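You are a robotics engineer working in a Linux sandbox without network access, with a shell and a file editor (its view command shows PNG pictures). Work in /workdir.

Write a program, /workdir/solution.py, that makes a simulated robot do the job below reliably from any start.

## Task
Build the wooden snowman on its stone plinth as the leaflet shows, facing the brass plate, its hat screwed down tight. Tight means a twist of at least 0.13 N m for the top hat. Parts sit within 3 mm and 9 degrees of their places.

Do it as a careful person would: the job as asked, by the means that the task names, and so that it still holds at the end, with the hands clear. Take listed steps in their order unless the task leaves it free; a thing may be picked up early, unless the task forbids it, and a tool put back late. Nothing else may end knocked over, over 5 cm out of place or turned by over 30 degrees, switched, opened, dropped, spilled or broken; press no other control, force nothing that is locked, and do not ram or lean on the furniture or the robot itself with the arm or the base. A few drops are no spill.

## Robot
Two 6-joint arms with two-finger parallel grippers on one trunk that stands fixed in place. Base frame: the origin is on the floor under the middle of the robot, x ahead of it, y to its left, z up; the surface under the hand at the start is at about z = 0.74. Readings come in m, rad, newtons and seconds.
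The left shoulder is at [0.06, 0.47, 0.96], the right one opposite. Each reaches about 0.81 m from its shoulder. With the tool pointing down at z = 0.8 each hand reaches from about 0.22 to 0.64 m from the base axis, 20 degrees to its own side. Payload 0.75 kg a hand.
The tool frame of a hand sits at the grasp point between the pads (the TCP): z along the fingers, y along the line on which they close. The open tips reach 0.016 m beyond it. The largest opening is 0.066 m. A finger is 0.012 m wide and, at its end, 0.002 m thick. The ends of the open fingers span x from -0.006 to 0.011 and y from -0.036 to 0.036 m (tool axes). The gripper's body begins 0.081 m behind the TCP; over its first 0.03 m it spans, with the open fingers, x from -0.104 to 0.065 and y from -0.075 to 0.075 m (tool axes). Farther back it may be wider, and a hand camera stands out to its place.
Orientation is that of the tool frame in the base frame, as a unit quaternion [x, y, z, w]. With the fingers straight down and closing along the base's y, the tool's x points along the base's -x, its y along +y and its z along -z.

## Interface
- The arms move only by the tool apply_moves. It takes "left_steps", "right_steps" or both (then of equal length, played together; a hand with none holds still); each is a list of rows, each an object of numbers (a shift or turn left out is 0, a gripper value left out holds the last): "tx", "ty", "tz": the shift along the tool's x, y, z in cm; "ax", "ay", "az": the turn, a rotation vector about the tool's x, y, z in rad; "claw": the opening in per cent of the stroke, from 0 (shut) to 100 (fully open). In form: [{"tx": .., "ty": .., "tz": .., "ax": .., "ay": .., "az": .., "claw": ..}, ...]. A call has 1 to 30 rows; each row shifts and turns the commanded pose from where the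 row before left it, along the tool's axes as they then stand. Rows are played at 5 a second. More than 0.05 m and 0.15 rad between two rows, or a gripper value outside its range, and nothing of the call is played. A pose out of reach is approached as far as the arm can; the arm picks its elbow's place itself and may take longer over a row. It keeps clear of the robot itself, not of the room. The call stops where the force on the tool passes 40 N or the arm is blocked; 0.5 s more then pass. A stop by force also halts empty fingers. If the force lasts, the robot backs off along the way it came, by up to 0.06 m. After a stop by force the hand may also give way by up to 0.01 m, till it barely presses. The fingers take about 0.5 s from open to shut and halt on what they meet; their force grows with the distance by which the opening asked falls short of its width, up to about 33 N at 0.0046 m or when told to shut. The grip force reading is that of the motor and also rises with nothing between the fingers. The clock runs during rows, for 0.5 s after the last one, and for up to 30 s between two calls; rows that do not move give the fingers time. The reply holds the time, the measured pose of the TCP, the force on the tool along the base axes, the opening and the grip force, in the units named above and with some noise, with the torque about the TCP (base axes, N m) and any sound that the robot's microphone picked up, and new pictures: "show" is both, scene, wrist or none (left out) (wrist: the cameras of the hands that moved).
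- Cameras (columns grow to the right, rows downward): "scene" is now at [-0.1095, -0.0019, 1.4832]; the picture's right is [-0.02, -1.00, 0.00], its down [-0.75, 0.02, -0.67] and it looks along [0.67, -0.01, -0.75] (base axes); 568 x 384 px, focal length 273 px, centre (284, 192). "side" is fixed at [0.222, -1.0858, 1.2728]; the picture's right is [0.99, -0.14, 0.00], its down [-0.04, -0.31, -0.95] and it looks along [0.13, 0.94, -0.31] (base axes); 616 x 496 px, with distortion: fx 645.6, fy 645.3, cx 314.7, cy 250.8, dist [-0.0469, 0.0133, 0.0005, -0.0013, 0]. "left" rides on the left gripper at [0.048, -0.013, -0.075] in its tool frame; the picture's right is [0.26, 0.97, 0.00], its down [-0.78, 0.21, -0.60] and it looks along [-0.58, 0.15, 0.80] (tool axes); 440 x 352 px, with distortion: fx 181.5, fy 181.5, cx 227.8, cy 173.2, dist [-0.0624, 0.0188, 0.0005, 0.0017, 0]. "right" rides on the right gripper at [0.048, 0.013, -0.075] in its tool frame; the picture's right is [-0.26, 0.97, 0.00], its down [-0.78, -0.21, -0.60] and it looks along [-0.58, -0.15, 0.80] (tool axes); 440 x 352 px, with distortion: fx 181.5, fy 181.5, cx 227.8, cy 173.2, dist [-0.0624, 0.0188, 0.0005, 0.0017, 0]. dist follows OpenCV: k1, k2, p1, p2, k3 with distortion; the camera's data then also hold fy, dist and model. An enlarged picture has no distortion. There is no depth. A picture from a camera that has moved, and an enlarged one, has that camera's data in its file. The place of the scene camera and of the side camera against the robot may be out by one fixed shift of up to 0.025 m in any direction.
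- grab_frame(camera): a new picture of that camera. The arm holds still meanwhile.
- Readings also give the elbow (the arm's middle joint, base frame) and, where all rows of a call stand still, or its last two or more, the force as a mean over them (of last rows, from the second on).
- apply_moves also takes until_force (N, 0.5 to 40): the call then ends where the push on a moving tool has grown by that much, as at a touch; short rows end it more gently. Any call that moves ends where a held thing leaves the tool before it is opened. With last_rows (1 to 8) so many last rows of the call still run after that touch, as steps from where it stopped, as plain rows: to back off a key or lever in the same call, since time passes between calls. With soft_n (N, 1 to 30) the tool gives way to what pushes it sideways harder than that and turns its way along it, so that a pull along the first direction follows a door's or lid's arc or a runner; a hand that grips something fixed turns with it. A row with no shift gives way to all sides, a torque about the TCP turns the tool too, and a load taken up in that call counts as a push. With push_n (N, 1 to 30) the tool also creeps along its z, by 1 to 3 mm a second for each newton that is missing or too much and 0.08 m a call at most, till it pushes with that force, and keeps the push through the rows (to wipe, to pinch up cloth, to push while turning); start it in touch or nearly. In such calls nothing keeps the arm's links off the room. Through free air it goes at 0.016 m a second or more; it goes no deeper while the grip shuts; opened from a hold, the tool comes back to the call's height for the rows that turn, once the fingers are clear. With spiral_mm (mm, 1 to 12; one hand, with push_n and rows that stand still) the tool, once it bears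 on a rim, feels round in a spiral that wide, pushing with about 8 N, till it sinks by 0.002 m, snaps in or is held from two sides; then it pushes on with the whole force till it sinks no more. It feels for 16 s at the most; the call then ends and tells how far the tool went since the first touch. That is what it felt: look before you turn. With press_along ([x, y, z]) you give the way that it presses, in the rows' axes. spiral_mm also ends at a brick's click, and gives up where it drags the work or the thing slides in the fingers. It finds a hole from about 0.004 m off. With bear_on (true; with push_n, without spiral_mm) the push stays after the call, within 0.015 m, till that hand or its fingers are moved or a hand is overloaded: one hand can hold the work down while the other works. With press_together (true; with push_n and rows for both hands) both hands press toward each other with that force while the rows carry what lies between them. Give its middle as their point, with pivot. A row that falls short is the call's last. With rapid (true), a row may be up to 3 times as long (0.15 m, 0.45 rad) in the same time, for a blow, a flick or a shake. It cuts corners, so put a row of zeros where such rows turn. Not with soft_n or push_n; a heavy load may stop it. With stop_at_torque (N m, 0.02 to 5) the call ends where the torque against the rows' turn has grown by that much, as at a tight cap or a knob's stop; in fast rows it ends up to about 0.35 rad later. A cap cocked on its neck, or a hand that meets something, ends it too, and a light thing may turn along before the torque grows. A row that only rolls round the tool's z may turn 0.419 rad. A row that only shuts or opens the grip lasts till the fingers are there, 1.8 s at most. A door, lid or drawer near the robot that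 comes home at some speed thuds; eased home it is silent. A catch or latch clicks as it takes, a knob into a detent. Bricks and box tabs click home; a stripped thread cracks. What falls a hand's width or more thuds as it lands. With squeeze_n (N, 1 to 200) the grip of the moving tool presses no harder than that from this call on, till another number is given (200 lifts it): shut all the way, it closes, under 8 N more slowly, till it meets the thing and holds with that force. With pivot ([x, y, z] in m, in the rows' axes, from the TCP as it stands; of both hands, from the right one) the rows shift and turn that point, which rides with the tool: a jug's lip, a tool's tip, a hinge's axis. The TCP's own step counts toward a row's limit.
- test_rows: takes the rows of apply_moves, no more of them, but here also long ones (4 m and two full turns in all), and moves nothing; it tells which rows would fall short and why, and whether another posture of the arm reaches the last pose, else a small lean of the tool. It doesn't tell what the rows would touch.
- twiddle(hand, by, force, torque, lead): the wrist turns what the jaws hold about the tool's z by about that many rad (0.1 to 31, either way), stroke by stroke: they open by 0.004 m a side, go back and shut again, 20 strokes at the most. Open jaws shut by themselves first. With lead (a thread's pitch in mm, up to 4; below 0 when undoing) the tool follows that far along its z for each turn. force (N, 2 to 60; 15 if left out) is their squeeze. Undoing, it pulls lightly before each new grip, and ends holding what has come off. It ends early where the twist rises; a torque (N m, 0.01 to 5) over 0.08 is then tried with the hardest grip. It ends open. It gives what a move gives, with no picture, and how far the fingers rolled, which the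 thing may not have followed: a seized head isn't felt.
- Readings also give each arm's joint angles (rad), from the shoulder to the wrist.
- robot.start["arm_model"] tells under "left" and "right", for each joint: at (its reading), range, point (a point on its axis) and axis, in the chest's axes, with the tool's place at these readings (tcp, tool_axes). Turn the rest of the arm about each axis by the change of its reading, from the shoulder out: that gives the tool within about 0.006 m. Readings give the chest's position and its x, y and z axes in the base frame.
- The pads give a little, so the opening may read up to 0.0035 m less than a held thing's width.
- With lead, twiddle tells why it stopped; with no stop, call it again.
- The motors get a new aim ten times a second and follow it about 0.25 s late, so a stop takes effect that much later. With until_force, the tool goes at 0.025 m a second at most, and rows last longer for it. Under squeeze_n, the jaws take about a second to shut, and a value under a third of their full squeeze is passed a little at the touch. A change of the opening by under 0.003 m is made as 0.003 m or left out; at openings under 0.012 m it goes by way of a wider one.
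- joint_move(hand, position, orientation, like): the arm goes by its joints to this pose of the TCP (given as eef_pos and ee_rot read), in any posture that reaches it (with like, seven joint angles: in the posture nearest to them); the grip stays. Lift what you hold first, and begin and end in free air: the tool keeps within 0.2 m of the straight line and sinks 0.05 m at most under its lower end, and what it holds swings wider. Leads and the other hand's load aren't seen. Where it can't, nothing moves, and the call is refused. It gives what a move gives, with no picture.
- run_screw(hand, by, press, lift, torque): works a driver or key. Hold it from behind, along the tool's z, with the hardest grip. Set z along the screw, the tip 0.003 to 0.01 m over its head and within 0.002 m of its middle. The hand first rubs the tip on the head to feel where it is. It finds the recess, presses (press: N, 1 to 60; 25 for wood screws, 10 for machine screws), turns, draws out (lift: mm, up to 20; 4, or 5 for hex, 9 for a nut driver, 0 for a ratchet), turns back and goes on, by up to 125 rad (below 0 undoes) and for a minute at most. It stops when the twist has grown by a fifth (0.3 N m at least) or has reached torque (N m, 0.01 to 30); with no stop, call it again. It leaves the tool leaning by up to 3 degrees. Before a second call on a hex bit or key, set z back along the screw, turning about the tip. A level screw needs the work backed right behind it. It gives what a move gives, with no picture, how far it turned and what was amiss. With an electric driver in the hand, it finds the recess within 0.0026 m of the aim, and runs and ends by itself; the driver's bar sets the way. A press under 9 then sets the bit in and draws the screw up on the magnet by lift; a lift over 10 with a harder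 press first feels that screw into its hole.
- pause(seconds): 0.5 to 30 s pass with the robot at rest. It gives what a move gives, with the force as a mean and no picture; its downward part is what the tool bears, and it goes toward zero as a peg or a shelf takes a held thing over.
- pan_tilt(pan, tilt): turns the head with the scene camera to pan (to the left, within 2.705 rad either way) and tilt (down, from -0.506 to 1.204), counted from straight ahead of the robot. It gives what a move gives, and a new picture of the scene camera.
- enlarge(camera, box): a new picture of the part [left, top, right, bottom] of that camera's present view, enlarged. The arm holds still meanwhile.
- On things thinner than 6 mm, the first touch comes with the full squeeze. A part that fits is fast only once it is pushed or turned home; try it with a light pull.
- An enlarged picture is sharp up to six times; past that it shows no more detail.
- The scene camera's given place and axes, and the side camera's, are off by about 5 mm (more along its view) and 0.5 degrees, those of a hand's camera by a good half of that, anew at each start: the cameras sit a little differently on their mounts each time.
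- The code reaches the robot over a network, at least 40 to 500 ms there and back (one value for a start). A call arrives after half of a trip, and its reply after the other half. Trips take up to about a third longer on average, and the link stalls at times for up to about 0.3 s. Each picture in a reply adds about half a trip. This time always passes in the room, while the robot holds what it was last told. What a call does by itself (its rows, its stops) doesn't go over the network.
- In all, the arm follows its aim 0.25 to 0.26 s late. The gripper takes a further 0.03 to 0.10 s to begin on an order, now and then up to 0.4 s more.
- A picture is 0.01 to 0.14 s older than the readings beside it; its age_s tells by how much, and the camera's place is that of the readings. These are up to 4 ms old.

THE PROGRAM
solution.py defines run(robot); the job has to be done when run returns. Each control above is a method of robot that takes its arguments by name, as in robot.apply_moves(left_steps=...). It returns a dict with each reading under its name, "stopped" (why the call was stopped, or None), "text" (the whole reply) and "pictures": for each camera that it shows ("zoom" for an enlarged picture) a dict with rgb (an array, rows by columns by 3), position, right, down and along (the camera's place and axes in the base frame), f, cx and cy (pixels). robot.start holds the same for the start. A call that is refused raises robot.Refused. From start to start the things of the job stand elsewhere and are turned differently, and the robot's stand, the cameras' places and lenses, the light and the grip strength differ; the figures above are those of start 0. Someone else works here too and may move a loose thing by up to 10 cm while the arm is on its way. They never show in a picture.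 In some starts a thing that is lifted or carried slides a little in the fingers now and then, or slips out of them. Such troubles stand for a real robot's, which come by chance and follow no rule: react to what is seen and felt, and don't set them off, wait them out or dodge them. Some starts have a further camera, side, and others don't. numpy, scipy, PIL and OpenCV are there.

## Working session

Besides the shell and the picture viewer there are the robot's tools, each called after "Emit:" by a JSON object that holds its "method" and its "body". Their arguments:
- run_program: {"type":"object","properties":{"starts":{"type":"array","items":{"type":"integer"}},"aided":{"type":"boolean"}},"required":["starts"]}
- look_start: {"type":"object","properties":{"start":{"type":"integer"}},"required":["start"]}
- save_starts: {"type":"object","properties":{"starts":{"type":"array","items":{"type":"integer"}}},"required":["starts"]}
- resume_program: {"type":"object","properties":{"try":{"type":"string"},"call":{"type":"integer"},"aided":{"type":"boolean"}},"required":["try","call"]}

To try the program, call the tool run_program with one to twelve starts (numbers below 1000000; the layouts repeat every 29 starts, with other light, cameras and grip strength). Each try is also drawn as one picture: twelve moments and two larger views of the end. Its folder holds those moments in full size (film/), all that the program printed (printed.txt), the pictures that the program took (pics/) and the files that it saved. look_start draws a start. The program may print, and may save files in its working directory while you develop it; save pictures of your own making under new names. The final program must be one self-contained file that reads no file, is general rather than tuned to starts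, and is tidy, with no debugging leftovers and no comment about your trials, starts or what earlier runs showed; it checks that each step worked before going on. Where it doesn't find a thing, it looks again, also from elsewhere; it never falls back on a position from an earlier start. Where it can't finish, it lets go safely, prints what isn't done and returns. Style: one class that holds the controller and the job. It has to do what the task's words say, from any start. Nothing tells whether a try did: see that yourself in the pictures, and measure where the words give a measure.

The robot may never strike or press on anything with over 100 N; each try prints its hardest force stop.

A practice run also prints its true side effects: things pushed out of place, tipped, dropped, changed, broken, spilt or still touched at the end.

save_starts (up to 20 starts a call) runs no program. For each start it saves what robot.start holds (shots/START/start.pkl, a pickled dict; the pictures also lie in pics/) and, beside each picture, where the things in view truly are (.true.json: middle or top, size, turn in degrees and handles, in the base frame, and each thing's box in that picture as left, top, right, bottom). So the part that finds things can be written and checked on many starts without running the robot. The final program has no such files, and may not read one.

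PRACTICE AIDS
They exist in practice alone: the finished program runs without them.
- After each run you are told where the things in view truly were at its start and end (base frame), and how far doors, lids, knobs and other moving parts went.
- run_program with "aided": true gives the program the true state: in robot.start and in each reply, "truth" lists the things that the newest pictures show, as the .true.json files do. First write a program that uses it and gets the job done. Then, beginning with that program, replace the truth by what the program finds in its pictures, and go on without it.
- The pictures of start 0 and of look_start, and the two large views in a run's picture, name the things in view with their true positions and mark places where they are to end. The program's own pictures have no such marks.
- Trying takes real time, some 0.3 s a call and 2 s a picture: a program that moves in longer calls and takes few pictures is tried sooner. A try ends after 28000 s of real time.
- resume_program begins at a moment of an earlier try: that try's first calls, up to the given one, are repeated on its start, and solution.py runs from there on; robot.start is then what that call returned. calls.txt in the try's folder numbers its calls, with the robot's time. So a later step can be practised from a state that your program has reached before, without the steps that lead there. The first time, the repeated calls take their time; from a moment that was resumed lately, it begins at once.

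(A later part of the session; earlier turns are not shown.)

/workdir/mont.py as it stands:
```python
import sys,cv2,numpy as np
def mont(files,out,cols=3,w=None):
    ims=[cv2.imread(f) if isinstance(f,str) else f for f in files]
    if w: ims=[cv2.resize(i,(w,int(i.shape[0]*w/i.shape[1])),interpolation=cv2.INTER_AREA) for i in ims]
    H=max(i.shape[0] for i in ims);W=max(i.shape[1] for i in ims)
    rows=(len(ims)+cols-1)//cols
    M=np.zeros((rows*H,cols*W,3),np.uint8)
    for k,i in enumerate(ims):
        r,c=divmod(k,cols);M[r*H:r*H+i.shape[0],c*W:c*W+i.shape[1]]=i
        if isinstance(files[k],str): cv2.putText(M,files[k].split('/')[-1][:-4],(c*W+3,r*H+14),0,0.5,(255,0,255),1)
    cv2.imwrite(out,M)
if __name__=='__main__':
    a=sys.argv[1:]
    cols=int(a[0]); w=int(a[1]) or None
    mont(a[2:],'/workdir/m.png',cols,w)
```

View /workdir/m.png

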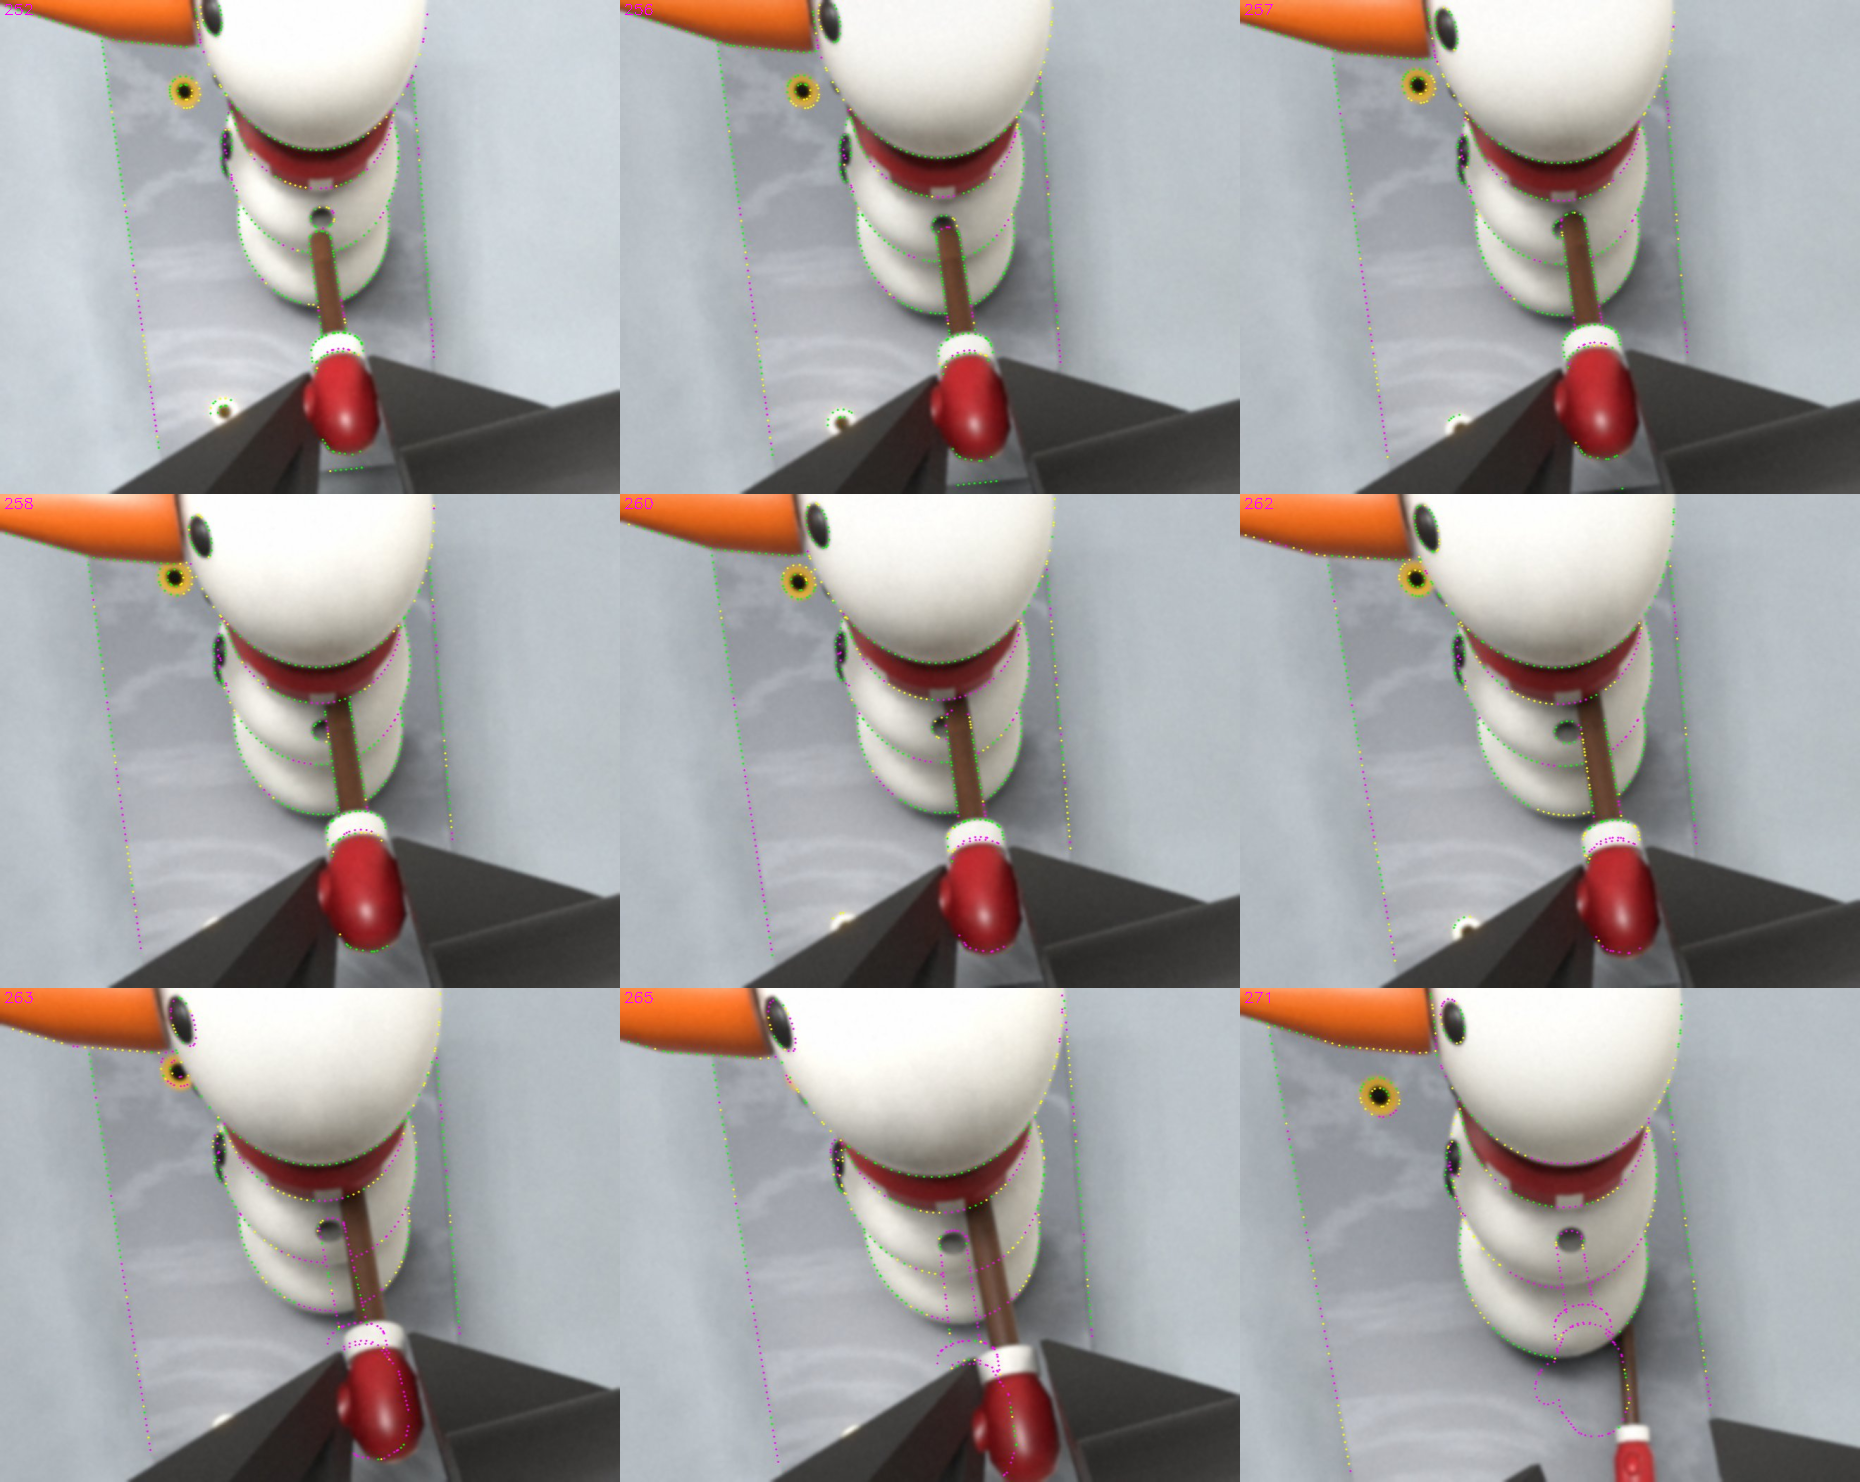

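```bash
cd /workdir && awk '/\[312 c690/{p=1} p' runs/050_start98/log.txt | grep -v -e "joints off" -e "^$" -e refind | sed -e 's/\[[ -][0-9. -]*\]$//' | head -120 | cut -c1-150
```

```text
  [312 c690] plinth:30/0.87 largeb:31/1.00 button:123/0.92 scarf:32/0.78 head:72/0.96 nose:18/0.89 leftar:109/0.39 
  [313 c690] plinth:30/0.87 largeb:31/1.00 button:127/0.92 scarf:30/0.73 head:73/0.96 nose:18/0.89 
Starting afresh: the left arm is not where it was.
  [314 c702] block:322/0.97 leafle:204/0.93 plinth:294/0.96 hat:70/0.99 
  [315 c705] block:110/0.95 plinth:138/0.86 largeb:32/0.91 button:28/0.82 scarf:20/0.75 head:54/0.91 nose:26/0.69 leftar:34/0.53 tree:15/0.80 broom:47
  [316 c706] plinth:121/0.80 largeb:69/1.00 button:79/0.90 scarf:53/0.77 head:69/0.96 leftar:83/0.22 
  [317 c706] plinth:121/0.77 largeb:69/1.00 button:80/0.89 scarf:53/0.77 head:69/0.96 
Starting afresh: the left arm is not where it was.
  [318 c717] block:322/0.96 leafle:203/0.93 plinth:294/0.98 hat:69/0.99 
  [319 c721] block:33/0.97 plinth:95/0.97 largeb:33/0.97 button:25/0.88 scarf:11/0.55 head:41/0.95 nose:14/0.50 leftar:33/0.58 broom:20/0.50 
  [320 c722] plinth:88/0.97 largeb:80/0.99 button:68/0.88 scarf:34/0.50 head:100/0.96 nose:46/0.61 leftar:89/0.38 
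  [321 c722] plinth:87/0.97 largeb:81/0.99 button:67/0.85 scarf:33/0.52 head:102/0.96 nose:46/0.59 
Starting afresh: the left arm is not where it was.
  [322 c734] block:317/0.96 leafle:204/0.94 plinth:298/0.97 hat:70/0.99 
  [323 c737] block:152/0.96 plinth:86/0.83 head:44/0.75 nose:17/1.00 leftar:63/0.57 righta:34/0.88 earmuf:11/0.91 tree:31/0.87 broom:43/0.93 
  [324 c738] block:355/0.99 plinth:42/0.93 leftar:172/0.47 earmuf:41/0.71 tree:47/0.55 broom:134/0.86 
inspect left arm [ 5.88  0.95  6.28  0.41  0.14 42.88] 2.480206151966536
  [325 c741] block:70/0.99 plinth:121/0.98 largeb:28/0.93 button:33/0.94 scarf:15/0.73 head:38/0.87 nose:16/0.69 leftar:39/0.51 righta:19/0.95 tree:19
  [326 c742] block:192/0.99 plinth:110/0.90 largeb:75/0.99 button:90/0.94 scarf:49/0.57 head:95/0.81 nose:46/0.67 leftar:24/0.46 righta:53/1.00 tree:5
inspect right arm [ 0.74 -0.15 -0.88  0.01  0.23 -0.09] 1.0435289136128383
MISFIT left arm 
MISFIT right arm 
===== left arm c 742 t 0
  [327 c748] block:125/0.92 plinth:93/0.89 largeb:17/0.94 button:26/0.92 scarf:11/0.91 head:46/0.93 nose:18/1.00 leftar:31/0.48 righta:30/0.83 earmuf:
  [328 c749] block:45/1.00 plinth:222/0.73 largeb:51/1.00 button:67/0.85 scarf:37/0.65 head:122/0.98 nose:48/0.96 leftar:69/0.32 righta:21/0.95 broom:
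  [329 c749] block:46/1.00 plinth:222/0.73 largeb:41/1.00 button:68/0.88 scarf:37/0.65 head:122/0.98 nose:48/0.96 righta:21/0.86 broom:25/0.52 
Starting afresh: the left arm is not where it was.
  [330 c760] block:319/0.97 leafle:203/0.94 plinth:294/0.98 hat:69/0.99 
  [331 c763] block:140/0.96 plinth:91/0.73 head:50/0.92 nose:19/1.00 leftar:53/0.53 righta:42/0.95 earmuf:35/0.89 tree:25/0.80 broom:48/0.90 
  [332 c764] block:261/0.99 plinth:68/0.85 button:11/0.91 head:13/1.00 leftar:119/0.34 earmuf:100/0.87 tree:16/1.00 broom:137/0.88 
  [333 c764] block:248/0.99 plinth:64/0.84 button:11/0.91 head:13/1.00 earmuf:100/0.87 tree:16/1.00 broom:139/0.88 
Starting afresh: the left arm is not where it was.
  [334 c775] block:321/0.96 leafle:201/0.95 plinth:297/0.97 hat:70/0.99 
  [335 c778] block:124/0.97 plinth:102/0.87 largeb:19/1.00 button:21/0.86 scarf:10/1.00 head:45/0.87 leftar:19/0.53 righta:35/0.94 earmuf:22/0.77 hat:
  [336 c779] block:363/0.99 plinth:105/0.93 head:75/0.97 leftar:53/0.36 earmuf:75/0.84 tree:46/0.83 broom:110/0.90 
  [337 c779] block:365/0.99 plinth:105/0.93 head:75/0.97 earmuf:74/0.84 tree:46/0.87 broom:111/0.89 
Starting afresh: the left arm is not where it was.
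  [338 c790] block:321/0.97 leafle:204/0.95 plinth:295/0.96 hat:69/0.99 
  [339 c793] block:162/0.97 plinth:99/0.77 head:38/0.95 nose:19/0.95 leftar:23/0.43 righta:39/0.92 earmuf:33/0.70 tree:16/0.75 broom:39/0.95 
  [340 c794] block:345/0.99 plinth:138/0.91 head:65/0.98 earmuf:84/0.85 broom:68/0.94 
inspect left arm [ -1.68   4.08  12.05 -18.11  99.5   19.84] 3.0
PLAN left arm 4.126058506929825 right 70.0 0.014
  [341 c799] plinth:79/0.71 largeb:42/0.98 button:67/0.76 scarf:26/0.62 head:72/0.86 nose:37/0.95 righta:33/0.88 hat:34/0.59 
approach 
Starting afresh: the left arm lies otherwise than it did.
  [342 c810] block:319/0.97 leafle:204/0.94 plinth:282/0.97 hat:69/0.99 
  [343 c813] block:93/1.00 plinth:146/0.79 righta:34/0.85 earmuf:20/0.85 
  [344 c814] block:195/0.96 plinth:132/0.92 earmuf:19/1.00 
inspect left arm [   1.4    -0.32   -0.5  -101.84  -84.52  -40.19] 3.0
PLAN left arm 0.21134745767103566 right 40.000000000000014 0.014
  [345 c819] block:149/0.90 plinth:49/0.78 largeb:14/0.71 button:32/0.81 scarf:15/0.73 head:33/0.67 nose:14/0.71 righta:19/0.84 
approach 
Starting afresh: the left arm lies otherwise than it did.
  [346 c830] block:318/0.95 leafle:204/0.95 plinth:297/0.97 hat:70/0.97 
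  [347 c833] scarf:10/0.90 nose:11/1.00 earmuf:20/0.90 
inspect left arm [   2.96   -2.08    8.27  -28.58 -118.86  -66.98] 3.0
PLAN left arm 0.3393081271412722 right 30.000000000000004 0.014
  [348 c838] leftar:17/0.00 earmuf:24/0.92 [0. 0. 0. 0. 0. 0.]
  [349 c838] earmuf:24/0.92 [0. 0. 0. 0. 0. 0.]
Starting afresh: the left arm is not where it was.
  [350 c849] block:317/0.96 leafle:204/0.94 plinth:296/0.96 hat:70/0.99 
  [351 c852]  
inspect left arm [ -1.    12.13  -1.04 -46.94  81.27 217.74] 3.0
PLAN left arm 48.04595248507383 right 90.00000000000001 0.014
  [352 c857] leftar:85/0.19 [0. 0. 0. 0. 0. 0.]
Starting afresh: the left arm is not where it was.
  [353 c868] block:322/0.96 leafle:204/0.94 plinth:296/0.97 hat:69/0.97 [0. 0. 0. 0. 0. 0.]
Starting afresh: no hand can look there.
  [354 c877] block:320/0.97 leafle:204/0.94 plinth:296/0.98 hat:69/0.97 [0. 0. 0. 0. 0. 0.]
Starting afresh: no hand can look there.
  [355 c886] block:322/0.97 leafle:204/0.94 plinth:296/0.96 hat:70/0.97 [0. 0. 0. 0. 0. 0.]
Starting afresh: no hand can look there.
  [356 c895] block:319/0.97 leafle:204/0.94 plinth:296/0.97 hat:70/0.97 [0. 0. 0. 0. 0. 0.]
Starting afresh: no hand can look there.
  [357 c904] block:319/0.96 leafle:204/0.94 plinth:296/0.96 hat:69/0.97 [0. 0. 0. 0. 0. 0.]
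Starting afresh: no hand can look there.
Starting afresh: no hand can look there.
  [358 c913] block:317/0.95 leafle:204/0.94 plinth:296/0.98 hat:69/0.97 [0. 0. 0. 0. 0. 0.]
Starting afresh: no hand can look there.
  [359 c922] block:321/0.97 leafle:204/0.94 plinth:295/0.97 hat:69/0.97 [0. 0. 0. 0. 0. 0.]
Starting afresh: no hand can look there.
  [360 c931] block:318/0.96 leafle:204/0.94 plinth:295/0.98 hat:70/0.97 [0. 0. 0. 0. 0. 0.]
Starting afresh: no hand can look there.
  [361 c940] block:320/0.96 leafle:204/0.93 plinth:297/0.97 hat:70/0.97 [0. 0. 0. 0. 0. 0.]
Starting afresh: no hand can look there.
  [362 c949] block:318/0.96 leafle:204/0.94 plinth:296/0.96 hat:69/0.97 [0. 0. 0. 0. 0. 0.]
Starting afresh: no hand can look there.
  [363 c958] block:319/0.96 leafle:204/0.94 plinth:296/0.97 hat:69/0.97 [0. 0. 0. 0. 0. 0.]
Starting afresh: no hand can look there.
Giving up: no hand can look there.
MISFIT large ball 
MISFIT buttoned ball 
MISFIT scarf 
MISFIT head 
MISFIT nose 
MISFIT left arm 
MISFIT right arm 
MISFIT earmuffs 
MISFIT hat 
MISFIT tree 
MISFIT broom 
Not done: left arm not in place; earmuffs not in place; hat not in place; tree not in place; broom not in place; hat not screwed tight.
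MISFIT large ball 
MISFIT buttoned ball 
MISFIT scarf 
MISFIT head 
MISFIT nose 
MISFIT left arm 
MISFIT right arm 
MISFIT earmuffs 
MISFIT hat 
MISFIT tree 
MISFIT broom 
END 1683.2129242420197 958 ['left arm', 'earmuffs', 'hat', 'tree', 'broom'] False
```

```bash
cd /workdir && cat src/g_builder.py
```

```text
# ---------------------------------------------------------------- the controller and the job

PARKED = np.array([0, -.3, 1.6, 0, 1.55, 0])
ROW_KEYS = ('ax', 'ay', 'az', 'tx', 'ty', 'tz')
FIRM, CLUTCH, LIGHT = 200, 17, 5
REGRIP, TIGHT, HEAVE = 5.0, .19, .2
ON_TABLE, GRIPPED = doubt(5 * Z, (6, 6, 0)), doubt(1, (.5, .2, .5))
IN_FINGERS, SWINGING = doubt((.7, 2.5, .7), (3.5, .2, 3.5)), doubt(6.5 * Y)
IN_HOLE, SEATED = doubt((2, 2, 6), (.4, .4, 5)), doubt((1.5, 1.5, 6), .5)
ON_THREAD = doubt((.5, .5, 0), (.2, .2, 2))
POKES = np.array([(0, 0), (0, 0), (1.1, 0), (-1.1, 0), (.5, .8), (-.5, -.8), (2.2, 0), (-2.2, 0),
                  (.5, -.8), (-.5, .8), (3.3, 0), (-3.3, 0)]) * MM


class Trouble(Exception):
    """A step did not work."""


class Builder:
    def __init__(self, robot):
        self.robot = robot
        self.things, self.head, self.bare = {}, None, np.zeros((0, 3))
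        self.tight, self.shaken, self.screwed, self.rounds = False, False, 0.0, 0
        self.chance, self.failures = np.random.default_rng(0), 0
        self.arms = [self.new_arm(name, side) for name, side in SIDES.items()]
        self.note(robot.start)
        for name in ('block', 'leaflet', 'plinth', *PARTS):
            self.add(name)

    def new_arm(self, name, side):
        """An arm's state. `error` is what its readings lack: six joint angles and a shift of its base."""
        start = self.robot.start
        joints = read_joints(start, name)
        hand = body(tool_at(side, joints))
        lens = picture(start['pictures'][name])
        camera = body(inverse(hand.frame) @ lens.told, parent=hand)
        return Record(name=name, side=side, hand=hand, camera=camera, lens=lens, fingers=body(np.eye(4), parent=hand, margin=1.5 * MM),
                      command=joints, lags=np.zeros((3, 6)), error=np.zeros(9), held=None, place=None, joints=joints, reach=.595,
                      spread=np.diag(np.array([.012, .015, .015, .045, .045, .045, .014, .014, .01]) ** 2))

    # ------------------------------------------------------------ readings and motion

    def note(self, reply):
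        for arm in self.arms:
            joints = read_joints(reply, arm.name)
            way = np.linalg.norm(joints - arm.joints)
            arm.spread = arm.spread + way * np.diag(np.r_[[.004] * 6, [.001] * 3] ** 2)
            arm.joints, arm.width = joints, reply[arm.name + '_grip_width']
            arm.torque = np.dot(reply[arm.name + '_wrist_torque'], tool_at(arm.side, joints)[:3, 2])
            arm.hand.frame = self.true_tool(arm, joints)
        return reply

    def true_tool(self, arm, joints):
        return shift(arm.error[6:]) @ tool_at(arm.side, joints + arm.error[:6])

    def solve(self, arm, tools):
        joints = joints_for(arm.side, shift(-arm.error[6:]) @ tools) - arm.error[:6]
        if not within(joints).all():
            raise Trouble(f'a pose is out of the {arm.name} arm\'s reach')
        return joints

    def play(self, arm, path):
        """Takes the joints along a path, aiming past it by as much as each joint sags and sticks.
        Gives the way that each joint last turned."""
        here, ways, aims = arm.joints, [np.zeros(6, int)], []
        for joints in path:
            turning = np.abs(joints - here) > .0007
            ways.append(np.where(turning, np.sign(joints - here), ways[-1]).astype(int))
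            here = np.where(turning, joints, here)
            sag, play = sticking(arm.side, here)
            aims.append(here + sag + ways[-1] * play + arm.lags[ways[-1], range(6)])
        first_ways = np.array(ways)[np.abs(ways).argmax(0), range(6)]
        sag, play = sticking(arm.side, arm.joints)
        commands = [arm.command]
        for aim in [arm.joints + sag + first_ways * np.maximum(play - .004, 0), *aims]:
            step = twist(tool_at(arm.side, commands[-1]), tool_at(arm.side, aim))
            parts = 1 + int(max(np.linalg.norm(step[:3]) / .14, np.linalg.norm(step[3:]) / .046))
            commands += list(np.linspace(commands[-1], aim, parts + 1)[1:])
        commands.append(commands[-1])
        for first in range(0, len(commands) - 1, 30):
            batch = commands[first:first + 31]
            steps = [twist(tool_at(arm.side, start), tool_at(arm.side, end)) for start, end in zip(batch, batch[1:])]
            rows = [dict(zip(ROW_KEYS, (step * (1, 1, 1, 100, 100, 100)).tolist())) for step in steps]
            reply, arm.command = self.note(self.robot.apply_moves(**{arm.name + '_steps': rows})), batch[-1]
            if reply['stopped']:
                arm.command = arm.joints + sticking(arm.side, arm.joints)[0] / 2
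                if wrist_span(arm.side, arm.hand.frame) > .572:
                    arm.reach -= 7 * MM
                raise Trouble(f'the {arm.name} arm was stopped: {reply["stopped"]}')
        return ways[-1]

    def follow(self, arm, path):
        """Plays a path through free air and learns from its end how far the joints lag each way."""
        ways = self.play(arm, path)
        if np.abs(arm.joints - path[-1]).max() > .08:
            raise Trouble(f'the {arm.name} arm fell short')
        arm.lags[ways, range(6)] += np.abs(ways) * np.clip((path[-1] - arm.joints) * .3, -.003, .003)

    def line(self, arm, tool, pace=12 * MM):
        """The joints' path along a straight line to a tool pose, easing off at its end."""
        start = arm.hand.frame
        step = twist(start, tool)
        count = int(np.ceil(max(np.linalg.norm(step[3:]) / pace, np.linalg.norm(step[:3]) / .06, 1e-3) * 1.5))
        shares = np.sin(np.linspace(0, np.pi / 2, count + 1)[1:])
        return self.solve(arm, np.array([moved(start, step * share) for share in shares]))

    def glide(self, arm, tool, pace=12 * MM):
        self.follow(arm, self.line(arm, tool, pace))

    def known(self):
        return [thing for thing in self.things.values() if not any(item.lost for item in lineage(thing))]

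    def solids(self, but=None):
        return TRUNK + [s for thing in self.known() if thing is not but for s in solids_at(thing.shape, world(thing))]

    def room(self, arm, joints, solids):
        """How much room the hand, the forearm and a held part have at some joint angles."""
        frames = shift(arm.error[6:]) @ chain(arm.side, joints + arm.error[:6])[0]
        finger = FINGER_SKIN[::2] + Y * arm.width / 2
        points = [finger, finger * (1, -1, 1), PALM_SKIN]
        if arm.held:
            points.append(carry(arm.held.frame, arm.held.skin))
        points = carry(frames[-1], np.vstack(points))
        return min(gaps(points, solids, .04).min(), points[:, 2].min() - TABLE, forearm_gap(frames, solids))

    def roomy(self, arm, tool, need):
        """Whether the hand can take a pose and has so much room there."""
        joints = joints_for(arm.side, shift(-arm.error[6:]) @ tool) - arm.error[:6]
        return strain(arm, tool) < np.inf and self.room(arm, joints, self.solids(but=arm.held)) > need

    def spaced(self, arm, corners):
        """A path through joint angles, in steps that fit into rows."""
        path = []
        for start, end in zip(corners, corners[1:]):
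            tools = [tool_at(arm.side, joints) for joints in np.linspace(start, end, 7)]
            steps = np.array([twist(*pair) for pair in zip(tools, tools[1:])])
            count = 6 * max(np.linalg.norm(steps[:, 3:], axis=1).max() / .03, np.linalg.norm(steps[:, :3], axis=1).max() / .11)
            path += list(np.linspace(start, end, 2 + int(max(count, np.abs(end - start).max() / .12)))[1:])
        return path

    def travel(self, arm, goal):
        """Goes to the joint angles by a way that keeps clear of all things.
        To end farther off than the joints can stick means that the commanded pose isn't the one reckoned."""
        start, solids = arm.joints, self.solids(but=arm.held)
        ends = [(tool_at(arm.side, joints)[:3, 3], self.room(arm, joints, solids)) for joints in (start, goal)]

        def clear(joints):
            place = tool_at(arm.side, joints)[:3, 3]
            need = min(.03, *(.7 * room - MM + .15 * np.linalg.norm(place - end) for end, room in ends))
            return self.room(arm, joints, solids) >= need

        def raised(joints, height):
            higher = joints_for(arm.side, shift(Z * height) @ tool_at(arm.side, joints))
            straight = np.abs(higher - joints).max() < 1 and higher[2] > min(joints[2], .8) and within(higher)
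            return higher if straight else joints - (0, height / .45, 0, 0, 0, 0)

        heights = sorted(itertools.product((0, .04, .08, .14, .22), repeat=2), key=sum)
        detours = [[raised(start, first), raised(goal, second)] for first, second in heights]
        for count in range(150):
            drawn_in = [np.where((0, 1, 1, 0, 0, 0), PARKED, joints) for joints in (start, goal)] * (count % 2)
            corners = [raised(start, self.chance.uniform(0, .15)), *drawn_in, raised(goal, self.chance.uniform(0, .15))]
            detours.append(np.clip(corners + self.chance.normal(0, count / 1000, (len(corners), 6)), *(LIMITS.T + [[.1], [-.1]])))
        for detour in detours:
            path = self.spaced(arm, [start, *detour, goal])
            halves = [(first + second) / 2 for first, second in zip([start] + path, path)]
            if all(map(clear, path)) and all(map(clear, halves)):
                self.follow(arm, path[:-1] + [path[-1] + (path[-2] - path[-1]) * share for share in (.4, .1, 0)])
                if np.abs(arm.joints - goal).max() > .018:
                    arm.command = arm.command + arm.joints - goal
                return
        raise Trouble(f'no clear way for the {arm.name} arm')

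    def park(self, arm):
        """Takes an arm out of the way, and there ties its commanded pose to a known one again."""
        if np.abs(arm.joints - PARKED).max() > .1:
            self.travel(arm, PARKED)
            tool = tool_at(arm.side, PARKED)
            self.note(self.robot.joint_move(hand=arm.name, position=tool[:3, 3].tolist(),
                                            orientation=Rotation.from_matrix(tool[:3, :3]).as_quat().tolist(),
                                            like=np.insert(PARKED, 2, 0).tolist()))
            arm.command, arm.lags = PARKED, np.zeros((3, 6))

    def claw(self, arm, width, squeeze=FIRM):
        rows = [{'claw': float(np.clip(100 * width / WIDEST, 0, 100))}, {}]
        self.note(self.robot.apply_moves(**{arm.name + '_steps': rows}, squeeze_n=squeeze))
```

```bash
cd /workdir && awk '/\[249 c557/{p=1} /\[262 c583/{exit} p' runs/050_start98/log.txt | grep -e "joints off" -e steer | cut -c1-150; cat src/e_arm.py | sed -n '/def sticking/,/^$/p'; echo; awk '/===== nose/{p=1} p' runs/050_start104/log.txt | head -8 | cut -c1-400;  sed -n 238,241p runs/050_start104/calls.txt | cut -c1-300; echo; awk '/===== tree/{p=1} p' runs/050_start87/log.txt | grep -e PLAN -e PLACE -e MEND -e afresh -e "in hand" -e "^left" | cut -c1-120 | awk '/MEND/{m=$0; n++; next} {if(m){print n, m; m=""; n=0}; print}'
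```

```text
   joints off [-4  0  2  4 -2  4] rows 17 lags [[0, -10, 21, 0, -3, 3], [-1, -9, 23, -4, -6, -2]]
   joints off [ 0  0  4  2 -4 -1] rows 6 lags [[0, -10, 21, 0, -3, 4], [-1, -9, 22, -4, -4, -2]]
   joints off [ 1 -3  8  0  2  3] rows 2 lags [[0, -9, 21, 0, -4, 3], [-1, -9, 19, -4, -4, -2]]
steer 17.0 [-0.06 -0.45 -0.23  2.2  -1.41 17.66] [0. 0.] 1.0
   joints off [ 0  1 -6  2  1  1] rows 1 lags [[0, -10, 21, -1, -4, 3], [-1, -9, 21, -4, -5, -2]]
steer 16.0 [ 0.08  0.29 -0.04 -2.55  0.77 15.59] [0. 0.] 1.0
   joints off [-1  0  5  1 -7 -1] rows 1 lags [[0, -10, 20, -1, -4, 3], [-1, -9, 21, -4, -3, -2]]
steer 15.5 [ 0.13  0.01  0.03  1.09  0.63 15.54] [0. 0.] 0.9
   joints off [-1  2 -7  1  9  2] rows 1 lags [[0, -11, 20, -1, -6, 2], [-1, -9, 23, -4, -3, -2]]
steer 15.0 [-0.14 -0.08 -0.27 -0.52  0.48 14.95] [0. 0.] 0.9
   joints off [-1  0 -1 -2  2 -5] rows 1 lags [[1, -11, 20, -1, -6, 2], [-1, -9, 23, -4, -3, -1]]
steer 15.0 [-0.19 -0.17  0.32  0.09  0.46 15.72] [0. 0.] 0.9
steer 12.9 [ 0.11  0.25  0.27 -3.56  1.71 14.07] [0. 0.] 0.8
steer 11.3 [ 0.23  0.65  0.16 -6.78  3.1  11.55] [0. 0.] 1.0
steer 8.8 [ 0.31  0.53 -0.08 -2.5   3.58 10.4 ] [0. 0.] 0.8
steer 7.6 [-0.06 -0.1   0.13 -1.11  3.24 10.39] [0. 0.] 0.1
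steer 5.1 [ 0.99  0.64 -0.14 -4.48  5.02  9.78] [0. 0.] 0.6
def sticking(side, joints):
    """How far each joint's aim must lead it to bear the arm's weight, and by how much more to move it."""
    frames, axes = chain(side, joints)
    places = np.array([frames[2, :3, 3], frames[3, :3, 3], carry(frames[6], -22 * MM * X)])
    moments = np.cross(axes, places[:, None] - frames[:6, :3, 3])[..., 2] * (np.arange(6) <= [[1], [2], [5]])
    sag = (16.2, 31, 13.8) @ moments * (0, 1, .46, 2.5, 2.5, 2.5) * 1e-3
    return sag, np.array([2.8, 7.2, 4.9, 2.3, 4, 2.1]) * 1e-3 + (0, .5, .3, 0, 0, 0) * np.abs(sag)


===== nose c 237 t 0
   joints off [  7  12 -15 -16  19   4] rows 23 lags [[5, 11, -10, -3, 0, -2], [6, 6, -28, -2, -3, -1]]
  REPLY 239 joint_move stops so far: 1, the hardest at 40 N
  REPLY 240 apply_moves right joints allow a turn about the tool's z of: [2.967, -2.967] | stops so far: 1, the hardest at 40 N
   joints off [ 3  4 -3 -2  8  3] rows 22 lags [[-1, -1, 1, 0, 0, -1], [0, 0, 0, 1, -2, 0]]
  [100 c242] block:167/0.96 plinth:38/0.76 nose:23/0.74 righta:27/0.93 earmuf:36/0.75 tree:13/1.00 broom:36/0.94 [-0.17  0.04  0.06 -0.35  0.2  -1.43]
inspect nose [ 0.04  0.16 -0.    0.19 -0.    0.04] 2.4444386720617612
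PLAN nose 3.6137891259252974 right 80.00000000000001 0.012400000000000001
238 414.4 s apply_moves
239 415.2 s joint_move
240 416.3 s apply_moves
241 422.0 s apply_moves

PLAN tree 7.04930233168151 right 30.000000000000004 0.0232
in hand [-0.74  0.57 -0.25 -0.62  0.04  0.37] 0.0221
PLACE 2 2 7.028894168416204
left [ 2.06 -0.02 -0.01  0.02 -0.11 -0.41]
PLAN tree 1.6513730124632537 left 50.00000000000001 0.0232
Starting afresh: the tree is not where it was.
PLAN tree 1.8188760575359826 left 59.99999999999999 0.0232
in hand [-0.13 -0.93 -0.16  1.34 -0.84  0.48] 0.0218
PLACE 0 11 0.38083979523033684
12 MEND [-1.22 -1.31 -1.28 -1.19 -1.16 -1.21 -0.96 -0.92 -0.89 -0.96 -0.89 -2.84]
Starting afresh: the tree does not go in.
PLACE 0 11 0.3573472285536625
12 MEND [-0.95 -0.94 -0.93 -0.93 -0.8  -0.77 -0.61 -0.69 -0.73 -0.63 -0.71 -0.74]
Starting afresh: the tree does not go in.
PLACE 0 11 0.34848953762076035
12 MEND [-0.52 -0.56 -0.4  -0.32 -0.46 -0.38 -0.39 -0.32 -0.28 -0.34 -0.24 -0.12]
Starting afresh: the tree does not go in.
PLACE 0 11 0.3493890879629694
7 MEND [0.13 0.21 0.39 0.69 0.69 1.26 1.92]
Starting afresh: the tree is not where it was.
PLACE 0 11 0.34971777781709856
Starting afresh: the tree is not where it was.
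PLACE 0 12 0.34975679939816506
7 MEND [-0.86 -1.05 -0.62 -0.41 -0.41 -0.3  -0.84]
Starting afresh: the tree is not where it was.
PLACE 0 11 0.3746088766951724
12 MEND [-2.6  -2.75 -3.75 -2.81 -2.7  -3.01 -2.86 -2.76 -2.61 -2.77 -2.73 -1.33]
Starting afresh: the tree does not go in.
PLACE 0 12 0.17909527123239233
11 MEND [-2.75 -2.96 -3.18 -2.92 -2.98 -3.07 -3.09 -2.9  -2.99 -2.98 -2.93]
left [-0.   -0.07  0.49 -0.01  0.02  1.25]
PLAN broom 0.21151178565814505 right 50.00000000000001 0.0058
in hand [-0.06 -0.82  0.04  0.33  1.24  0.09] 0.0054
PLACE 0 14 0.19203269172182905
left [ 0.7   0.2  -0.05  0.   -0.01  0.28]
left [ 2.21  2.78  4.18 -0.36  0.26 -0.19]
left [ 2.11  2.75  3.15 -0.35  0.25  0.76]
left [ 1.03  2.68 -2.15 -0.33  0.18  0.17]
left [-2.49 -3.39  1.92  0.29 -0.22  1.03]
```

```bash
cd /workdir && awk '/PLACE 0 11 0.38083979523033684/{p=1} p' runs/050_start87/log.txt | grep -v "joints off" | sed -e 's/\] \[0. 0.\]/]/' | head -64 | cut -c1-150; echo ...; awk '/===== broom/{exit} {a[NR%16]=$0} END{for(i=NR+1;i<=NR+16;i++) print a[i%16]}' runs/050_start87/log.txt | cut -c1-150
```

```text
PLACE 0 11 0.38083979523033684
  [324 c832] block:26/1.00 plinth:29/0.93 largeb:31/0.97 button:64/0.95 scarf:9/0.56 head:16/0.94 leftar:56/0.75 earmuf:16/1.00 tree:127/0.91 [ 0.04 -
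      refind tree 82.4 83.2 [ 0.25 -0.42  0.76  0.47 -0.43] False
  [325 c834] block:35/1.00 plinth:40/1.00 largeb:63/0.92 button:52/0.88 leftar:23/0.78 tree:125/0.93 [-0.01  0.25  0.36  1.04  0.68 -0.89]
  [326 c836] block:33/1.00 plinth:58/0.91 largeb:67/0.87 button:38/0.87 tree:125/0.93 [-0.06  0.08 -0.05 -0.05  0.01 -0.01]
steer 19.0 [-0.65 -0.24  0.1   0.93 -2.16 16.97] 61.0
  [327 c838] block:35/1.00 plinth:50/0.94 largeb:64/0.88 button:41/0.90 tree:124/0.92 [ 0.    0.02 -0.03 -0.06  0.12 -0.12]
steer 18.0 [-0.18  0.01 -0.15  0.4  -0.66 17.71] 61.0
  [328 c840] block:34/1.00 plinth:49/0.92 largeb:59/0.88 button:34/1.00 tree:125/0.93 [ 0.    0.   -0.02 -0.02 -0.    0.06]
steer 17.5 [ 0.03  0.11 -0.01 -0.28  0.39 17.93] 61.0
  [329 c842] block:31/1.00 plinth:50/0.98 largeb:65/0.91 button:34/1.00 tree:125/0.92 [ 0.01  0.01 -0.01  0.09 -0.1   0.03]
steer 15.1 [-0.1   0.09 -0.01 -0.14 -0.   15.83] 61.1
  [330 c844] block:30/1.00 plinth:54/0.94 largeb:59/0.81 button:35/0.97 tree:124/0.90 [ 0.02 -0.    0.01 -0.09 -0.03 -0.02]
steer 13.0 [ 0.03 -0.04  0.03  0.47  0.63 15.77] 61.0
  [331 c846] block:32/1.00 plinth:42/0.93 largeb:64/0.97 button:55/0.91 leftar:29/0.79 tree:125/0.94 [ 0.01  0.   -0.01 -0.09 -0.05  0.  ]
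MEND [-1.22]
  [332 c848] block:32/0.97 plinth:45/0.89 largeb:70/0.87 button:46/0.91 tree:125/0.94 [ 0.01  0.01  0.01 -0.02 -0.03  0.01]
steer 19.0 [ 0.32  0.37  0.11 -1.32  2.4  19.4 ] [-0.97 -0.73] 61.1
  [333 c850] block:31/1.00 plinth:45/0.89 largeb:63/0.89 button:39/0.97 tree:125/0.94 [-0.    0.01  0.01  0.11  0.11  0.07]
steer 18.0 [ 0.29  0.32  0.01 -1.05  1.79 19.07] [-0.97 -0.73] 61.1
  [334 c852] block:31/1.00 plinth:53/0.94 largeb:61/0.84 button:32/1.00 tree:124/0.91 [ 0.    0.   -0.02  0.02 -0.    0.09]
steer 17.5 [-0.23  0.02  0.03 -0.11  0.29 16.81] [-0.97 -0.73] 61.1
  [335 c854] block:30/0.97 plinth:55/0.96 largeb:63/0.92 button:32/0.97 tree:125/0.93 [-0.    0.    0.01 -0.07  0.06 -0.07]
steer 14.0 [-0.14 -0.16 -0.01  0.37  0.11 15.84] [-0.97 -0.73] 61.1
      refind tree 79.6 80.5 [-0.12  0.24 -0.46 -0.24  0.03] False
  [336 c856] block:32/1.00 plinth:45/0.98 largeb:62/0.94 button:53/0.96 leftar:20/0.85 tree:122/0.95 [ 0.    0.02 -0.01  0.19 -0.04  0.03]
MEND [-1.22 -1.31]
  [337 c858] block:29/1.00 plinth:51/0.96 largeb:60/0.85 button:41/0.93 tree:124/0.94 [-0.02  0.    0.02 -0.15  0.07  0.06]
steer 19.0 [ 0.04  0.15 -0.04 -0.46 -0.58 19.25] [-1.88 -1.43] 61.2
  [338 c860] block:31/1.00 plinth:53/0.98 largeb:66/0.86 button:35/0.89 tree:125/0.93 [ 0.02  0.01 -0.01  0.08 -0.16  0.04]
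steer 18.0 [-0.24 -0.05  0.06  0.01 -1.29 16.41] [-1.88 -1.43] 61.1
  [339 c862] block:30/1.00 plinth:50/0.96 largeb:62/0.87 button:36/1.00 tree:124/0.92 [-0.01 -0.01 -0.   -0.11  0.1  -0.05]
steer 17.5 [ 0.06 -0.03  0.09 -0.27  0.65 18.09] [-1.88 -1.43] 61.1
  [340 c864] block:28/1.00 plinth:55/0.96 largeb:65/0.86 button:33/0.94 tree:124/0.94 [-0.    0.   -0.    0.01  0.02 -0.03]
steer 17.0 [ 0.12  0.12 -0.19 -0.21 -0.05 15.83] [-1.88 -1.43] 61.1
  [341 c866] block:28/0.96 plinth:54/0.89 largeb:65/0.83 button:31/0.97 tree:125/0.92 [-0.   -0.01 -0.   -0.07  0.04 -0.05]
steer 13.0 [ 0.13 -0.04  0.15 -0.2   0.78 15.82] [-1.88 -1.43] 61.1
  [342 c868] block:33/1.00 plinth:42/0.98 largeb:63/0.94 button:58/0.98 leftar:34/0.94 tree:125/0.94 [ 0.01  0.01 -0.01  0.03 -0.08 -0.02]
MEND [-1.22 -1.31 -1.28]
  [343 c870] block:32/1.00 plinth:46/1.00 largeb:66/0.85 button:45/0.89 tree:126/0.94 [-0.    0.01 -0.    0.07  0.04  0.2 ]
steer 19.0 [-0.03  0.1   0.05 -0.01  0.   19.94] [-0.15 -0.11] 61.1
  [344 c872] block:31/1.00 plinth:55/0.95 largeb:66/0.88 button:39/0.95 tree:126/0.94 [ 0.01 -0.01 -0.01 -0.14 -0.07 -0.06]
steer 18.0 [-0.29 -0.    0.09  0.07 -0.68 16.94] [-0.15 -0.11] 61.1
  [345 c874] block:32/0.97 plinth:49/0.94 largeb:62/0.90 button:35/1.00 tree:126/0.94 [-0.01  0.01 -0.01  0.25  0.09  0.01]
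steer 17.5 [ 0.15  0.02 -0.04  0.09  0.61 17.55] [-0.15 -0.11] 61.1
  [346 c876] block:33/0.97 plinth:55/0.95 largeb:66/0.85 button:37/0.97 tree:126/0.94 [-0.    0.    0.01 -0.13  0.   -0.04]
steer 17.0 [-0.18  0.1  -0.04 -0.11 -0.39 16.89] [-0.15 -0.11] 61.1
  [347 c878] block:30/1.00 plinth:56/0.96 largeb:68/0.90 button:35/0.91 tree:126/0.93 [-0.01  0.01  0.    0.04  0.03 -0.03]
steer 14.1 [-0.19  0.05 -0.08  0.43 -0.6  15.8 ] [-0.15 -0.11] 61.1
  [348 c880] block:28/1.00 plinth:54/0.96 largeb:64/0.84 button:32/0.97 tree:126/0.94 [ 0.   -0.   -0.   -0.07 -0.05 -0.01]
steer 13.0 [-0.18 -0.12 -0.01  0.68 -0.26 15.73] [-0.15 -0.11] 61.2
  [349 c882] block:33/1.00 plinth:41/1.00 largeb:51/0.94 button:64/0.92 leftar:41/0.80 tree:126/0.92 [-0.    0.01  0.   -0.03 -0.   -0.03]
MEND [-1.22 -1.31 -1.28 -1.19]
  [350 c884] block:31/1.00 plinth:50/0.94 largeb:63/0.86 button:44/0.93 tree:126/0.93 [ 0.01  0.    0.01  0.07 -0.11  0.09]
steer 19.0 [ 0.05  0.01  0.05 -0.36 -0.09 19.04] [-0.92 -1.69] 61.2
  [351 c886] block:30/1.00 plinth:49/0.96 largeb:63/0.81 button:38/0.92 tree:128/0.91 [-0.01  0.   -0.01 -0.06  0.08 -0.05]
steer 18.0 [-0.3  -0.04  0.2  -0.43 -0.84 18.36] [-0.92 -1.69] 61.2
  [352 c888] block:29/1.00 plinth:49/0.96 largeb:68/0.84 button:45/0.89 tree:126/0.92 [-0.   -0.01 -0.   -0.09  0.02 -0.  ]
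steer 17.5 [ 0.14 -0.07  0.01  0.36  0.43 17.9 ] [-0.92 -1.69] 61.1
  [353 c890] block:28/1.00 plinth:54/0.94 largeb:63/0.86 button:36/0.86 tree:127/0.94 [-0.    0.01 -0.02  0.09  0.05  0.01]
steer 15.1 [ 0.19  0.02 -0.08  0.25  0.41 15.77] [-0.92 -1.69] 61.2
  [354 c892] block:26/0.96 plinth:56/0.96 largeb:71/0.83 button:35/0.86 tree:127/0.91 [ 0.   -0.01  0.01 -0.14 -0.01 -0.05]
steer 13.0 [ 0.14 -0.19  0.02  0.78  0.91 15.75] [-0.92 -1.69] 61.2
  [355 c894] block:32/1.00 plinth:42/0.95 largeb:64/0.94 button:54/0.87 leftar:28/0.86 tree:128/0.94 [-0.01  0.    0.01  0.    0.03 -0.05]
...
  [830 c1949] block:30/0.97 largeb:47/0.96 button:73/0.96 scarf:9/1.00 tree:132/0.73 [-0.02 -0.02  0.01 -0.18  0.18  0.03]
steer 15.3 [ 0.2   0.   -0.04  0.11  1.05 15.78] [0.63 0.49] 60.9
  [831 c1951] block:20/0.95 plinth:18/1.00 largeb:48/0.98 button:73/0.97 tree:133/0.71 [-0.    0.01 -0.    0.13 -0.01  0.02]
steer 13.0 [ 0.2  -0.21 -0.05  0.77  0.22 13.33] [0.63 0.49] 60.8
  [832 c1953] block:23/0.83 plinth:22/0.95 largeb:50/0.96 button:75/0.92 tree:132/0.72 [ 0.01  0.   -0.    0.06 -0.05 -0.02]
steer 10.5 [-0.07 -0.05 -0.11  0.15  0.71 11.68] [0.63 0.49] 60.9
  [833 c1955] block:27/0.85 plinth:29/1.00 largeb:48/0.94 button:70/0.96 tree:134/0.74 [-0.    0.   -0.02 -0.01  0.    0.02]
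steer 8.9 [-0.07 -0.09  0.21  0.08  0.1  10.37] [0.63 0.49] 60.8
      refind tree 40.8 46.9 [ 0.21 -0.09 -0.06  0.06 -0.47] True
  [834 c1958] block:28/0.96 plinth:45/0.89 largeb:56/0.98 button:45/0.93 tree:131/0.73 [-0.01 -0.01 -0.01 -0.12  0.12 -0.02]
steer 1.7 [ 0.05 -0.35  0.62 -0.13  0.19  1.43] [0. 0.] 60.6
   joints off [-2  5 -3  4 10  1] rows 6 lags [[0, 3, 1, 0, -2, 1], [1, -3, -6, -2, -1, 2]]
  [835 c1961] block:36/0.97 plinth:58/0.90 largeb:49/0.96 button:63/0.89 scarf:13/0.77 leftar:10/0.60 tree:147/0.76 [-0.    0.02 -0.01  0.16 -0.08 -0.
left [-0.   -0.07  0.49 -0.01  0.02  1.25]
MISFIT tree [-0.   -0.07  0.   -0.01  0.02  1.25]
   joints off [ 0  1 -4  0  1  0] rows 1 lags [[0, 3, 1, 0, 1, 1], [0, -1, -6, -1, -1, 3]]
```

```bash
cd /workdir/runs/050_start87/ov && python3 /workdir/mont.py 3 620 325.jpg 330.jpg 341.jpg 354.jpg 500.jpg 600.jpg 700.jpg 830.jpg 832.jpg
```

```text
(no output)
```

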